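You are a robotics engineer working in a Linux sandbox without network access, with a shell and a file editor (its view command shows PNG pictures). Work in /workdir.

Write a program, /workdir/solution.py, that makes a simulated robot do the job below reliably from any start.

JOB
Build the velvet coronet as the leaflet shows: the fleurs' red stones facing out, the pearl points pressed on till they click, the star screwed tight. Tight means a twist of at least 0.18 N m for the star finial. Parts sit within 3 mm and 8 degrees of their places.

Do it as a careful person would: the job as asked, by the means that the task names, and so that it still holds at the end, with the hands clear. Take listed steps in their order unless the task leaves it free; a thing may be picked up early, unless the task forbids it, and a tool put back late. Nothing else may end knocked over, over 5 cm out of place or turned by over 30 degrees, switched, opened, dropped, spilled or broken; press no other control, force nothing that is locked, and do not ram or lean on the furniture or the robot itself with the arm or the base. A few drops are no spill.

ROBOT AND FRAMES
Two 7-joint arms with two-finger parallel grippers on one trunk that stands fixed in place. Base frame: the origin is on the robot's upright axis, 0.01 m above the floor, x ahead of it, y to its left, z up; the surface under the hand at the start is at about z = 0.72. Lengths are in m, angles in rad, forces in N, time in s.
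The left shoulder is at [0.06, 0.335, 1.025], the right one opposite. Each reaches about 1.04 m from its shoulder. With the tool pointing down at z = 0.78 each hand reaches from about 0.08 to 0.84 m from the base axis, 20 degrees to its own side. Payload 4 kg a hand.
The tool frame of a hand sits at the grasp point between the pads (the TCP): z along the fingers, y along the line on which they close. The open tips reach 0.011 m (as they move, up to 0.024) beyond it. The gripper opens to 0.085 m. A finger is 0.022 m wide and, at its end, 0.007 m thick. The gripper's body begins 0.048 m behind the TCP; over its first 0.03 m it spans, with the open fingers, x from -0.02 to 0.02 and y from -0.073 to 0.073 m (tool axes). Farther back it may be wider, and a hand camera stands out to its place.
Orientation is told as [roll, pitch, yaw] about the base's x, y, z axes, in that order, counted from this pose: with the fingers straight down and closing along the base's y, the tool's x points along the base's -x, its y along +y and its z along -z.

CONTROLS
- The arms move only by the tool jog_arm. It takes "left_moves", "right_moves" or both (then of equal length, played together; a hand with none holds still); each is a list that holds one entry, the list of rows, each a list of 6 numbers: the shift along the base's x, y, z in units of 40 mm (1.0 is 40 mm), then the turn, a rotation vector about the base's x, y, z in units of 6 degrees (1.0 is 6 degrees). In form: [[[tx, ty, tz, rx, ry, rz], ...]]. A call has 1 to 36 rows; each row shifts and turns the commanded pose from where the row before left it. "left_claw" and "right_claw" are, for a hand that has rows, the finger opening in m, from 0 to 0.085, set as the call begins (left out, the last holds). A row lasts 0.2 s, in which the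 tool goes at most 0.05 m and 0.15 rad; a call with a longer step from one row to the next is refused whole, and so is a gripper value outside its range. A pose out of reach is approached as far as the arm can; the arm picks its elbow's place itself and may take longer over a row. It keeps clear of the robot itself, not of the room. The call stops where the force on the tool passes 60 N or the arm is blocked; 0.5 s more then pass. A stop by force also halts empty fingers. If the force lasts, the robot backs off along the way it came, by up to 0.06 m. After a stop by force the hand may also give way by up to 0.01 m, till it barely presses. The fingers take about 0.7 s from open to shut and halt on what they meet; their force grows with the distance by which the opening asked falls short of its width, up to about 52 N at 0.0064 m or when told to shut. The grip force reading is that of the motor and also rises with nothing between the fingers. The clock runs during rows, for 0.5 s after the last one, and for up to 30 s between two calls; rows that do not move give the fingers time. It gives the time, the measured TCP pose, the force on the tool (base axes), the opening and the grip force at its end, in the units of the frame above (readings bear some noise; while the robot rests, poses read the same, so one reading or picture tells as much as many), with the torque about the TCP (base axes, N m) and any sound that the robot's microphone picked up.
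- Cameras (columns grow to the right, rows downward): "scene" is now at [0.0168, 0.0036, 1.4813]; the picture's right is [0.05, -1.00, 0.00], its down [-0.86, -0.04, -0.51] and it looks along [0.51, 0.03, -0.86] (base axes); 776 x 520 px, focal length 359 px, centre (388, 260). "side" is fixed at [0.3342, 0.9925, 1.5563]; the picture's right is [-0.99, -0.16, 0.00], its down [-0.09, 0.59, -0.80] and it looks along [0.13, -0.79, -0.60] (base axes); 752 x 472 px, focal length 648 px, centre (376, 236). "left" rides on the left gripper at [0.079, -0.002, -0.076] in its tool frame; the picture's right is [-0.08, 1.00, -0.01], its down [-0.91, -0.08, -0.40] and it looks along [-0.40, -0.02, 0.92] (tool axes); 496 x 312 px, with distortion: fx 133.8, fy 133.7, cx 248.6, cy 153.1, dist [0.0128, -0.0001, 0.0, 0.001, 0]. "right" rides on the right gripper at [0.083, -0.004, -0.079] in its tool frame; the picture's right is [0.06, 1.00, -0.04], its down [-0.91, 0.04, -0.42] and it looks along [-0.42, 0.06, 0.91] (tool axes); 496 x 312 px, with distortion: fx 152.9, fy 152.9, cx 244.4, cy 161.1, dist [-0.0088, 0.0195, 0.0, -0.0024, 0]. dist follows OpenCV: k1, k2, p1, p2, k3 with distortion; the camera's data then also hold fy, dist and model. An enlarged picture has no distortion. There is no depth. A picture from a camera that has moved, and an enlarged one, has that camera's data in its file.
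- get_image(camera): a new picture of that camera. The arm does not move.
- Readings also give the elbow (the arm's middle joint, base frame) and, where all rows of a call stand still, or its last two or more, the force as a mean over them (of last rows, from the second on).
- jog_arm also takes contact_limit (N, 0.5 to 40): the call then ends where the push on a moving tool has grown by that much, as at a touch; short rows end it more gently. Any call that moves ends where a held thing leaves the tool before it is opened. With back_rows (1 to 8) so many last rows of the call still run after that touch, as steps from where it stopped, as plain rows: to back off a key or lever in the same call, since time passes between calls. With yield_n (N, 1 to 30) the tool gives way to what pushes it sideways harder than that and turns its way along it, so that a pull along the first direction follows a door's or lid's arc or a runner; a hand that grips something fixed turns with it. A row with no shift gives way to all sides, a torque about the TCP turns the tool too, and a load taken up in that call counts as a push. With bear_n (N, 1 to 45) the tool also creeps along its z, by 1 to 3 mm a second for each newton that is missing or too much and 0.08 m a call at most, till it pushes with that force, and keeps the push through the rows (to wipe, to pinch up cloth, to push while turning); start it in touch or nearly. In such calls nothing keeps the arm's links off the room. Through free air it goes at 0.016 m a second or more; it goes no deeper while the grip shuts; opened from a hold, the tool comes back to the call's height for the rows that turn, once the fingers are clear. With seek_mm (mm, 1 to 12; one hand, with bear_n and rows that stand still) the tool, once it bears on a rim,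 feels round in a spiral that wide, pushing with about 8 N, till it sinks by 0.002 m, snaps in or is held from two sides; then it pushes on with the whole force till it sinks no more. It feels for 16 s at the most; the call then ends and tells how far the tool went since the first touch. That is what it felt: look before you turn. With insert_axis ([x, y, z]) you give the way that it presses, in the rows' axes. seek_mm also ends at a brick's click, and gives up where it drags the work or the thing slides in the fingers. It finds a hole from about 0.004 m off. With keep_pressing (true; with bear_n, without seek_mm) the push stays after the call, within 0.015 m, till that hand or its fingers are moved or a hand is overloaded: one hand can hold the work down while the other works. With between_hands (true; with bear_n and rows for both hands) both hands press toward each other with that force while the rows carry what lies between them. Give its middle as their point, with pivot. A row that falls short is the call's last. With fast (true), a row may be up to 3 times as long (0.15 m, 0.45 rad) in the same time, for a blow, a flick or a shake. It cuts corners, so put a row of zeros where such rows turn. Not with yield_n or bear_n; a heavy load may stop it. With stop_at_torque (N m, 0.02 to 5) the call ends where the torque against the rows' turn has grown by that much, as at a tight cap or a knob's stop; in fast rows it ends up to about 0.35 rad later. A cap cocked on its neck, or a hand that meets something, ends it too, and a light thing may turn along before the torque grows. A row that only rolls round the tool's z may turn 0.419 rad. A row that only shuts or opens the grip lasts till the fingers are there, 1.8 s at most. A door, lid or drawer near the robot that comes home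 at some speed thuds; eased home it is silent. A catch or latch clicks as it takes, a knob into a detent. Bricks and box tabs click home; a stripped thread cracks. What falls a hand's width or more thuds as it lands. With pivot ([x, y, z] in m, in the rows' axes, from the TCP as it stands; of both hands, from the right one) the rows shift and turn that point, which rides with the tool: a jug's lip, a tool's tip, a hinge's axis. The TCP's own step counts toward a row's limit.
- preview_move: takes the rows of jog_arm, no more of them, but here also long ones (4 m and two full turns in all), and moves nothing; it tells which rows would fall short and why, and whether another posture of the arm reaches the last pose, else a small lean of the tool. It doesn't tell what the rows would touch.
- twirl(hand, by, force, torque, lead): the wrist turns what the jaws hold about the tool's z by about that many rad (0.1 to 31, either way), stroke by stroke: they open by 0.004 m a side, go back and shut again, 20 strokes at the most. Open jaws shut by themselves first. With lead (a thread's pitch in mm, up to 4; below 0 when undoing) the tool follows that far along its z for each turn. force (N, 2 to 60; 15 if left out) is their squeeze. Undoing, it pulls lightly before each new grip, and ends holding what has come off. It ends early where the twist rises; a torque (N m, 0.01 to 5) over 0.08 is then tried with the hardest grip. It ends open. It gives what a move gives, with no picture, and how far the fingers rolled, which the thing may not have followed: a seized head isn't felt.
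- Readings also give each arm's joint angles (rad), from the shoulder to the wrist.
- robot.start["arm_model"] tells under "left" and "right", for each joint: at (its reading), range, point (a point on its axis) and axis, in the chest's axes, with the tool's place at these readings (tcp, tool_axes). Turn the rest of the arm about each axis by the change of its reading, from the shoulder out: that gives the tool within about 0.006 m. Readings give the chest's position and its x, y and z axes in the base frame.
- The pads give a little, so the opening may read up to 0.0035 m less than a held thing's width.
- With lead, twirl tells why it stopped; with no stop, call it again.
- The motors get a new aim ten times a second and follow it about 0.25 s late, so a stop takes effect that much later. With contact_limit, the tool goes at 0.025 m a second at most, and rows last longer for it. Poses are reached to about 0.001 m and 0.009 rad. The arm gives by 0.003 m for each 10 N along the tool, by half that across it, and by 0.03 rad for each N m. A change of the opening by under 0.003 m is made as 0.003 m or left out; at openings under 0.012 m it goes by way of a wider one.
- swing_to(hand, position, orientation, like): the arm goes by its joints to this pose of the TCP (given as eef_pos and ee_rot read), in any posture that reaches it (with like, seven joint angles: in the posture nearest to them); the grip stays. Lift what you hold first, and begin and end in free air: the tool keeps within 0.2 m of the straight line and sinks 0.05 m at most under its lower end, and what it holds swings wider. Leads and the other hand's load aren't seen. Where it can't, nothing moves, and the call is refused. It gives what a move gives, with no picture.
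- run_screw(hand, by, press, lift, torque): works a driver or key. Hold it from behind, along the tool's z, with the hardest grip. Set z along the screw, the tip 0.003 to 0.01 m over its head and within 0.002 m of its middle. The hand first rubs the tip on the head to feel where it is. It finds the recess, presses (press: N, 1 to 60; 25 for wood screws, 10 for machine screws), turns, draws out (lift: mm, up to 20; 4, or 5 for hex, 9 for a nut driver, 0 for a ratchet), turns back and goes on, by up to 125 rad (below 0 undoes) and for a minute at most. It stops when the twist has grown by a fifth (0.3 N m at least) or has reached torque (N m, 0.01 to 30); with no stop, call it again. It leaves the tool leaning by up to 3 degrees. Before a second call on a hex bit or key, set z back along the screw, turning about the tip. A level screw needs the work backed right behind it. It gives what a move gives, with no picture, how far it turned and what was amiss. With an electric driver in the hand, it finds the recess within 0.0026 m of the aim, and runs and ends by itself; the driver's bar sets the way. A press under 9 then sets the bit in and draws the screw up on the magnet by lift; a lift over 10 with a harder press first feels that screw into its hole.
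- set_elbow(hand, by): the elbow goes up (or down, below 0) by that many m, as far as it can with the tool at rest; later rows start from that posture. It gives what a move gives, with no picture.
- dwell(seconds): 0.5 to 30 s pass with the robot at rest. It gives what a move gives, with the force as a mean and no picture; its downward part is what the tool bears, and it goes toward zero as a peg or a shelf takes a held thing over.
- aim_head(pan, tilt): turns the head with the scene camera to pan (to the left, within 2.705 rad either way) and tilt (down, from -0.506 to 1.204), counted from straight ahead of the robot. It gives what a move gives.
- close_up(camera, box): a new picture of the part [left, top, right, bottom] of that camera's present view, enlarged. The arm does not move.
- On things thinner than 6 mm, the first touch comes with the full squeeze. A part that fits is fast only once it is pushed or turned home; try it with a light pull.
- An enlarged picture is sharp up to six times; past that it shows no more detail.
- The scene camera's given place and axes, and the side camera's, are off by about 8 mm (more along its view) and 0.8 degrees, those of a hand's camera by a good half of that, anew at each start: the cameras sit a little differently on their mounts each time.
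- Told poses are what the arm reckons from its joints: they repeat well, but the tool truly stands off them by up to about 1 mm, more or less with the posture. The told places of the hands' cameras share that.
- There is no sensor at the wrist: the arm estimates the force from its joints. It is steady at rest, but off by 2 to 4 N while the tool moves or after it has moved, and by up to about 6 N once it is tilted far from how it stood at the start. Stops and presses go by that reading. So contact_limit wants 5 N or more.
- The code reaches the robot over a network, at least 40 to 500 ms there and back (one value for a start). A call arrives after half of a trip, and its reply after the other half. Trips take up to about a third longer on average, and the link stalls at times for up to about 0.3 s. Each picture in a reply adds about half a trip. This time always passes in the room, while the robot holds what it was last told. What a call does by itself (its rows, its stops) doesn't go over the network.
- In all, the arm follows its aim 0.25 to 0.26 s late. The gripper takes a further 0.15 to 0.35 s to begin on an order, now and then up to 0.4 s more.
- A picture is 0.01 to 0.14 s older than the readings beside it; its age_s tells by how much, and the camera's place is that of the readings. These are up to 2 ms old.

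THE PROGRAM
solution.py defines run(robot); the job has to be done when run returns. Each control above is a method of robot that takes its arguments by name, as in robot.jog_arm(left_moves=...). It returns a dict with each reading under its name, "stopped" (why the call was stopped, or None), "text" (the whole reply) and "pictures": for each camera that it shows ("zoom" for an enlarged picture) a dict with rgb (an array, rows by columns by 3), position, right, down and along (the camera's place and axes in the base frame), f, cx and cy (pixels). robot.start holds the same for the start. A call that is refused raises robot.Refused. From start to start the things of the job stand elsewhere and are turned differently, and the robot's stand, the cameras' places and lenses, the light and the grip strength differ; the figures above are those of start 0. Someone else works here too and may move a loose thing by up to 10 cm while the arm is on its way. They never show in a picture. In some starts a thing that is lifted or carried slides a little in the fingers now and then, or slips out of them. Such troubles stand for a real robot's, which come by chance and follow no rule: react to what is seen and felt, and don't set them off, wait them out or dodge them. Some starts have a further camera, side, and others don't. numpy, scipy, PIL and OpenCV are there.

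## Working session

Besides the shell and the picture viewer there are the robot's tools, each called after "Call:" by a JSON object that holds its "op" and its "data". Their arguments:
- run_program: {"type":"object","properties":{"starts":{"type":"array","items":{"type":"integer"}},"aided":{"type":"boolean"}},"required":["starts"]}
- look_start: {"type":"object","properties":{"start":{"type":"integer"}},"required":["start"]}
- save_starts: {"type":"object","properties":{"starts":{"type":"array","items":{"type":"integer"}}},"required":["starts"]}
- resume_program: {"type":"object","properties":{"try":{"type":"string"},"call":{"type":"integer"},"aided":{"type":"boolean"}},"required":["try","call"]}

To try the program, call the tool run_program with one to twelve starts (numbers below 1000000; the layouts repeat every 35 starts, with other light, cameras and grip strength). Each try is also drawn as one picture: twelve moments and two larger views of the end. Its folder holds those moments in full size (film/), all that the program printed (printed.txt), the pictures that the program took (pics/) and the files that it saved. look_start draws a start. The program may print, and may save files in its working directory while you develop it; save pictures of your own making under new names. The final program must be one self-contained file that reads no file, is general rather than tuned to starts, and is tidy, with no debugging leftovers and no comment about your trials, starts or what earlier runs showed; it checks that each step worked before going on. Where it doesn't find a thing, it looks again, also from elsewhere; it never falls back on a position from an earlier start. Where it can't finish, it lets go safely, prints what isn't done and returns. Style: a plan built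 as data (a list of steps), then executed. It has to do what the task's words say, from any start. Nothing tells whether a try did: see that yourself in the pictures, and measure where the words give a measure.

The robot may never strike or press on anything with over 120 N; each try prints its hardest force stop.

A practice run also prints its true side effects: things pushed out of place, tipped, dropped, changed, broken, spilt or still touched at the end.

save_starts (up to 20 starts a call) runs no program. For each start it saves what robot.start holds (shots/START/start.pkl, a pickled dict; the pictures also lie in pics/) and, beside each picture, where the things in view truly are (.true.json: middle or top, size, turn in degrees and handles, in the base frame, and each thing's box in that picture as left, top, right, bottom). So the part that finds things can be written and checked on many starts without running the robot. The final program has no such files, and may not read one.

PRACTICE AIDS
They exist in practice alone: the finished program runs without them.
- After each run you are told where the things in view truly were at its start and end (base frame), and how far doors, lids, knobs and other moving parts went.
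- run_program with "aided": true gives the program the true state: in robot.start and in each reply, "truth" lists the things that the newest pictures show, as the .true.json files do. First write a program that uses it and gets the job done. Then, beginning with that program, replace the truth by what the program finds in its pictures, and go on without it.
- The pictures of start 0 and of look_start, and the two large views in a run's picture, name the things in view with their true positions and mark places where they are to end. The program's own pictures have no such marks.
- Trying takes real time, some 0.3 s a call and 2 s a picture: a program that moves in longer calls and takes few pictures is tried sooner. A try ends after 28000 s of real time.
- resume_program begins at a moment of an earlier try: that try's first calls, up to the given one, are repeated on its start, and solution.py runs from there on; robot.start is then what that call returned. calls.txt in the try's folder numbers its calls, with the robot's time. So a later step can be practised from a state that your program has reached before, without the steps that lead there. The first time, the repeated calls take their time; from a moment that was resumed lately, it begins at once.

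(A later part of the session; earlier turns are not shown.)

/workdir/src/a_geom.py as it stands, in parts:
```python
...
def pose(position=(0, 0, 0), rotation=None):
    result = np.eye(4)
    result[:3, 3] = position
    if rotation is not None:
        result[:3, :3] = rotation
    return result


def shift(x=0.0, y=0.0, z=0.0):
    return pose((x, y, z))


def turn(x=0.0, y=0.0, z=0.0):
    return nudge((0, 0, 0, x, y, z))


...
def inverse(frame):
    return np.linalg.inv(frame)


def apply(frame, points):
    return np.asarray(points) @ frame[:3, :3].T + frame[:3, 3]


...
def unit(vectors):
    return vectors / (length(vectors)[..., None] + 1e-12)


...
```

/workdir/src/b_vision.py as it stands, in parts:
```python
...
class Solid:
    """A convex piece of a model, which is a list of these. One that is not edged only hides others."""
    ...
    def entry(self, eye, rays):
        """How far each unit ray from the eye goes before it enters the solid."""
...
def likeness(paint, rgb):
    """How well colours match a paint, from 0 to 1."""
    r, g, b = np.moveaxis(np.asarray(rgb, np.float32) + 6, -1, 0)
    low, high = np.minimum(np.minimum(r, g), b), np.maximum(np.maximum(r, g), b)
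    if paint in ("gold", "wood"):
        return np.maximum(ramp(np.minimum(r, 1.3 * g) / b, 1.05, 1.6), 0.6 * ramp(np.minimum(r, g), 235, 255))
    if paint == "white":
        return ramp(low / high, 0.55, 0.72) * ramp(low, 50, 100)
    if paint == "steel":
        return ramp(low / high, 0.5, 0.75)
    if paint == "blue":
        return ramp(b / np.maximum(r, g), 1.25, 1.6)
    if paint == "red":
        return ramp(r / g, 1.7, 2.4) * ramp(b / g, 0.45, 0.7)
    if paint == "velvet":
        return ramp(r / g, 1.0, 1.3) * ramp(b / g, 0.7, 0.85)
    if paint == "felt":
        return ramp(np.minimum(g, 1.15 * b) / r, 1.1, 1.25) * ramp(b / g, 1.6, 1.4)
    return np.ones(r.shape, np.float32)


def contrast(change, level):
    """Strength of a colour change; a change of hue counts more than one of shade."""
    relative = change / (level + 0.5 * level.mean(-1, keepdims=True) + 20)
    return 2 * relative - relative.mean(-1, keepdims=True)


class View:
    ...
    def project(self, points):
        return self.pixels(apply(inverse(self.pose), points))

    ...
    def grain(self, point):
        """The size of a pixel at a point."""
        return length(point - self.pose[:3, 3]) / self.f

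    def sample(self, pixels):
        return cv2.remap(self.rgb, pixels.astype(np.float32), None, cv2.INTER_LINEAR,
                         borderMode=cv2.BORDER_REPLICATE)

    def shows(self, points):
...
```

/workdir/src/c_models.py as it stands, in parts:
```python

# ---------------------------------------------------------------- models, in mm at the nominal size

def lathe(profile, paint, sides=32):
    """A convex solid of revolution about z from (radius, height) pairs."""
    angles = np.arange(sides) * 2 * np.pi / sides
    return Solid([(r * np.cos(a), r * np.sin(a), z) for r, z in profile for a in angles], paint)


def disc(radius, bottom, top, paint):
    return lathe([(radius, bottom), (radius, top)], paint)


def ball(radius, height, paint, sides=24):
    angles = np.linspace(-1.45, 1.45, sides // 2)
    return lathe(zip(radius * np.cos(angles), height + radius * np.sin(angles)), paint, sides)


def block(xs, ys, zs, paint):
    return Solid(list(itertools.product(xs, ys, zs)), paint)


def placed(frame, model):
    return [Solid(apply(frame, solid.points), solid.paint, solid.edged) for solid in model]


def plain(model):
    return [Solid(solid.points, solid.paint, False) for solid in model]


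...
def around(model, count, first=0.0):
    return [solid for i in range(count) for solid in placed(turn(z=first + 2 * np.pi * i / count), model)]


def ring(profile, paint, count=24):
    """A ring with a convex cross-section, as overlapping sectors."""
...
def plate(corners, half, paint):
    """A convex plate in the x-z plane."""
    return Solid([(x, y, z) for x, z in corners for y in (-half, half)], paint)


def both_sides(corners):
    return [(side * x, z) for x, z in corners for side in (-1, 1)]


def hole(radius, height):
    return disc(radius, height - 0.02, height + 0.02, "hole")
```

```bash
cd /workdir && cat >> src/c_models.py <<'EOF'


def band_model():
    guides = [Solid([(x, side * y, z) for x in (54.3, 66) for y, z in ((7.4, 32), (8.1, 32), (10.9, 37), (11.5, 36.5))],
                    "gold") for side in (-1, 1)]
    walls = [block((54.3, 67), (7.4 * side, 8.1 * side), (19, 32.5), "gold") for side in (-1, 1)]
    socket = [block((65.1, 76.7), (-9.07, 9.07), (37.4, 40.4), "gold"),
              *guides, *plain([block((65.1, 76.7), (-9.07, 9.07), (19, 38.4), "gold"), *walls])]
    pin = [disc(6.07, 40.8, 42, "gold"), *plain([disc(4.7, 19, 41, "gold")]),
           lathe([(2.25, 42), (2.25, 48.6), (1.25, 49.8)], "steel", 16)]
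    return [*ring([(67.77, 39.65), (68.25, 40), (74.3, 40), (74.77, 39.65), (71.3, 39)], "gold"),
            *plain(ring([(68.5, 15), (68.5, 39.6), (73, 39.6), (73, 15)], "gold")),
            lathe([(81.1, 3.2), (83.3, 5), (84.7, 7.9), (85.1, 10.7), (84.7, 13.4), (83.7, 15.8)], "fur", 96),
            *around(socket, 4), *around(placed(shift(RIM), pin), 4, np.pi / 4),
            lathe([(3.74, 19), (3.74, 139.3), (2.8, 140.3)], "steel"),
            lathe([(2.8, 139.3), (2.8, 147.1), (1.8, 148.1)], "steel")]


def felt_model():
    return [block((-FELT[0], FELT[0]), (-FELT[1], FELT[1]), (-0.3, 0), "felt")]


def stands_model():
    """The wooden stands and pegs on the board."""
    rows = (-102, -34, 34, 102)
    stands = [(145, y) for y in rows] + list(itertools.product((-271, -153), (38, 99)))
    pegs = [(203, y) for y in rows] + [(265, y) for y in (-80, 0, 80)]
    return ([block((x - 7.5, x + 7.5), (y - 11, y + 11), (0, 15), "wood") for x, y in stands]
            + [block((x - 2.5, x + 2.5), (y - 2.5, y + 2.5), (0, 7), "wood") for x, y in pegs])


def leaflet_model():
    return [Solid([(x, y + back, z) for x in (-210, 210) for y, z in ((0, 0), (186, 265)) for back in (0, 2)], "white")]


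def fleur_model():
    lobe = [(5.57, 34.9), (10.68, 39.88), (15.86, 39.31), (19.25, 33.15), (17.7, 25.68), (12.94, 23.07), (4.47, 26.8),
            (3, 31)]
    return [plate(both_sides([(0, 59.37), (6.28, 51.84), (8.33, 44.2), (6, 35), (4.5, 27)]), 1.9, "gold"),
            plate(both_sides([(4.7, 18), (4.7, 33)]), 1.9, "gold"),
            plate(both_sides([(9.1, 14.4), (9.1, 18), (4.7, 20.8)]), 1.9, "gold"),
            plate(both_sides([(6.2, 0), (6.2, 14.7)]), 1.6, "gold"),
            *around([plate(lobe, 1.9, "gold")], 2),
            *placed(shift(z=30.2) @ turn(x=-np.pi / 2), [lathe([(5.27, 3.38), (3, 5.52)], "red", 12)])]


def pearl_model():
    return [ball(6.82, 26.6, "white"), lathe([(5.89, 0), (5.89, 10.3), (2.85, 19.9)], "gold"), hole(3, 0)]


def dome_model():
    return [lathe([(48, 0), (49.64, 5.79), (52.1, 21.9), (47.87, 39.04), (39, 47.96), (20, 52)], "velvet"),
            disc(8.46, 54, 73.8, "gold"), lathe([(11.06, 54), (8.46, 56.5)], "gold"), hole(4.36, 73.8)]


def arch_model(paint, rise, beads, bead_paint):
    spine = np.array([(59.2, -rise), (59.2, 41.5 - rise), (57.2, 55), (50, 70.9), (37.75, 81.3), (24.8, 81.3),
                      (9, 75.9)]) + (0, rise)
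    half = [placed(shift(x), [ball(2.4, z, bead_paint, 12)])[0] for x, z in beads]
    for lower, upper in zip(spine, spine[1:]):
        along = unit(upper - lower)
        out, upper = along[::-1] * (1.85, -1.85), upper + 0.4 * along
        half.append(plate([lower + out, lower - out, upper + out, upper - out], 6.6, paint))
    return [*around(half, 2), disc(11.86, 73.7 + rise, 79.3 + rise, paint), hole(4.4, 73.7 + rise),
            hole(4.4, 79.3 + rise)]


def silver_arch_model():
    beads = [(27.6, 83.4), (36.9, 83.3), (44.5, 78.5), (51.5, 72.5), (55.4, 64.6), (59, 56.4)]
    return arch_model("steel", 0, beads, "blue")


def gold_arch_model():
    beads = [(24.6, 89.4), (34, 89.3), (42.3, 86.4), (49.4, 80.5), (54.7, 73), (58.3, 64.7)]
    return arch_model("gold", 5.7, beads, "white")


def collar_model():
    return [lathe([(9, 0), (15.14, 3), (15.14, 6.6), (9, 9.6)], "gold"), hole(4.26, 0), hole(4.26, 9.6)]


def orb_model():
    half = [(15.43, 0), (14.54, 5.5), (11.48, 10.5), (8.88, 13.3)]
    return [lathe([(r, 13.3 + side * z) for r, z in half for side in (-1, 1)], "blue"),
            disc(16.09, 11.9, 14.7, "gold"), hole(4.36, 0), hole(4.36, 26.6)]


def star_model():
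    point = plate([(0, -2), (0, 16.28), *both_sides([(4.48, 6.17)])], 2.64, "gold")
    return [*(placed(shift(z=20.6) @ turn(y=i * 72 * DEG), [point])[0] for i in range(5)),
            lathe([(7.41, 0), (7.41, 11.7), (5.5, 16)], "gold"), hole(3.2, 0)]
EOF
python3 - <<'EOF'
import re
s=open('/workdir/src/c_models.py').read()
s=s.replace("in mm at the nominal size\n\n","in mm at the nominal size\n\nRIM = 70.94\nFELT = (311.8, 141.5)\nBOARD_THICKNESS = 8.5\nBAND_FLOOR = 19.2\n\n\n")
open('/workdir/src/c_models.py','w').write(s)
s=open('/workdir/src/b_vision.py').read()
s=s.replace('''    if paint == "white":''','''    if paint in ("white", "fur"):''')
s+='''

def paintwork(model, view, frame):
    """For each of the model's paints in sight, how well the picture's colours match it."""
    eye = apply(inverse(frame), view.pose[:3, 3])
    targets = np.concatenate([solid.centre + share * (solid.points[::len(solid.points) // 12 + 1] - solid.centre)
                              for solid in model for share in (0.4, 0.75)])
    rays = unit(targets[view.shows(apply(frame, targets))] - eye)
    paints = np.array([solid.paint for solid in model])[np.argmin([solid.entry(eye, rays) for solid in model], 0)]
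    if not len(rays):
        return []
    colours = view.sample(view.project(apply(frame, eye + rays))[None])[0]
    return [likeness(paint, colours[paints == paint]).mean()
            for paint in set(paints) - {"hole"} if (paints == paint).sum() >= 5]


class Chart:
    """A view drawn on the x-y plane of a frame, on which outlines are slid about to find things."""
    DIRECTIONS = 16

    def __init__(self, view, frame, low, high, cell):
        self.view, self.frame, self.low, self.cell = view, frame, np.asarray(low, float), cell
        self.eye = apply(inverse(frame), view.pose[:3, 3])
        xs, ys = np.meshgrid(np.arange(low[0], high[0], cell), np.arange(low[1], high[1], cell))
        spots = apply(frame, np.dstack([xs, ys, 0 * xs]))
        blur = max(0.4 * cell / view.grain(spots.mean((0, 1))), 0.3)
        self.rgb = cv2.remap(cv2.GaussianBlur(view.rgb, (0, 0), blur), view.project(spots).astype(np.float32), None,
                             cv2.INTER_LINEAR, borderMode=cv2.BORDER_REPLICATE)
        smooth = cv2.GaussianBlur(self.rgb, (0, 0), 0.7)
        dx, dy = (contrast(cv2.Sobel(smooth, -1, *order) / 4, smooth) for order in ((1, 0), (0, 1)))
        self.tensor = (dx * dx).sum(2), (dx * dy).sum(2), (dy * dy).sum(2)
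        self.open = np.ones(xs.shape, np.uint8)
        self.layers = {}

    def cells(self, points):
        """Where points, given in the chart's frame, appear on it."""
        flat = self.eye[:2] + (points - self.eye)[..., :2] * self.eye[2] / (self.eye[2] - points[..., 2:])
        return np.rint((flat - self.low) / self.cell).astype(np.int32)

    def cover(self, model, frame):
        """Leaves out of the search what a known thing accounts for."""
        for solid in model:
            corners = self.cells(apply(inverse(self.frame) @ frame, solid.points))
            cv2.fillConvexPoly(self.open, cv2.convexHull(corners), 0)
        self.layers = {}

    def layer(self, paint):
        """For each outward direction, how strongly the paint has such an edge near each cell."""
        if paint not in self.layers:
            xx, xy, yy = self.tensor
            like = likeness(paint, self.rgb) * self.open
            self.layers[paint] = np.zeros((self.DIRECTIONS, *like.shape), np.uint8)
            for index in range(self.DIRECTIONS):
                x, y = (float(part) for part in turn(z=2 * np.pi * index / self.DIRECTIONS)[:2, 0])
                across = x * x * xx + 2 * x * y * xy + y * y * yy
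                edge = across ** 2 / ((across + 0.12 ** 2) * (3 * (xx + yy) - 2 * across + 1e-6))
                inside, outside = (np.roll(like, (round(way * y), round(way * x)), (0, 1)) for way in (2, -2))
                match = (0.1 * self.open + 0.9 * inside) * (1 - 0.45 * outside)
                spread = (85 * edge * match).astype(np.uint8)
                for shape in (cv2.MORPH_RECT, cv2.MORPH_CROSS, cv2.MORPH_RECT):
                    spread = cv2.dilate(spread, cv2.getStructuringElement(shape, (3, 3)))
                    self.layers[paint][index] += spread
        return self.layers[paint]

    def slide(self, line, local, reach, count=1):
        """The best scores and poses of an outline that is slid about the pose local in the chart's frame."""
        points, tangents = apply(local, line.points), line.tangents @ local[:3, :3].T
        out = np.cross(tangents, points - self.eye)
        directions = np.rint(np.arctan2(out[:, 1], out[:, 0]) * self.DIRECTIONS / (2 * np.pi)).astype(int)
        enlarged = self.eye[2] / (self.eye[2] - points[:, 2].mean())
        half = int(reach * enlarged / self.cell) + 1
        side = 2 * half + 1
        corners = self.cells(points) - half
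        within = np.all((corners >= 0) & (corners + side <= self.open.shape[::-1]), axis=1)
        total = np.zeros((side, side), np.uint16)
        for paint in np.unique(line.paints):
            rows = within & (line.paints == paint)
            windows = np.lib.stride_tricks.sliding_window_view(self.layer(paint), (side, side), (1, 2))
            total += windows[directions[rows], corners[rows, 1], corners[rows, 0]].sum(0, dtype=np.uint16)
        found = []
        for _ in range(count):
            _, best, _, spot = cv2.minMaxLoc(total)
            way = (np.array(spot) - half) * self.cell / enlarged
            found.append((best / 255 / len(points), self.frame @ shift(*way) @ local))
            cv2.circle(total, spot, int(12 * MM / self.cell), 0, -1)
        return found
'''
open('/workdir/src/b_vision.py','w').write(s)
EOF
```

```text
(no output)
```

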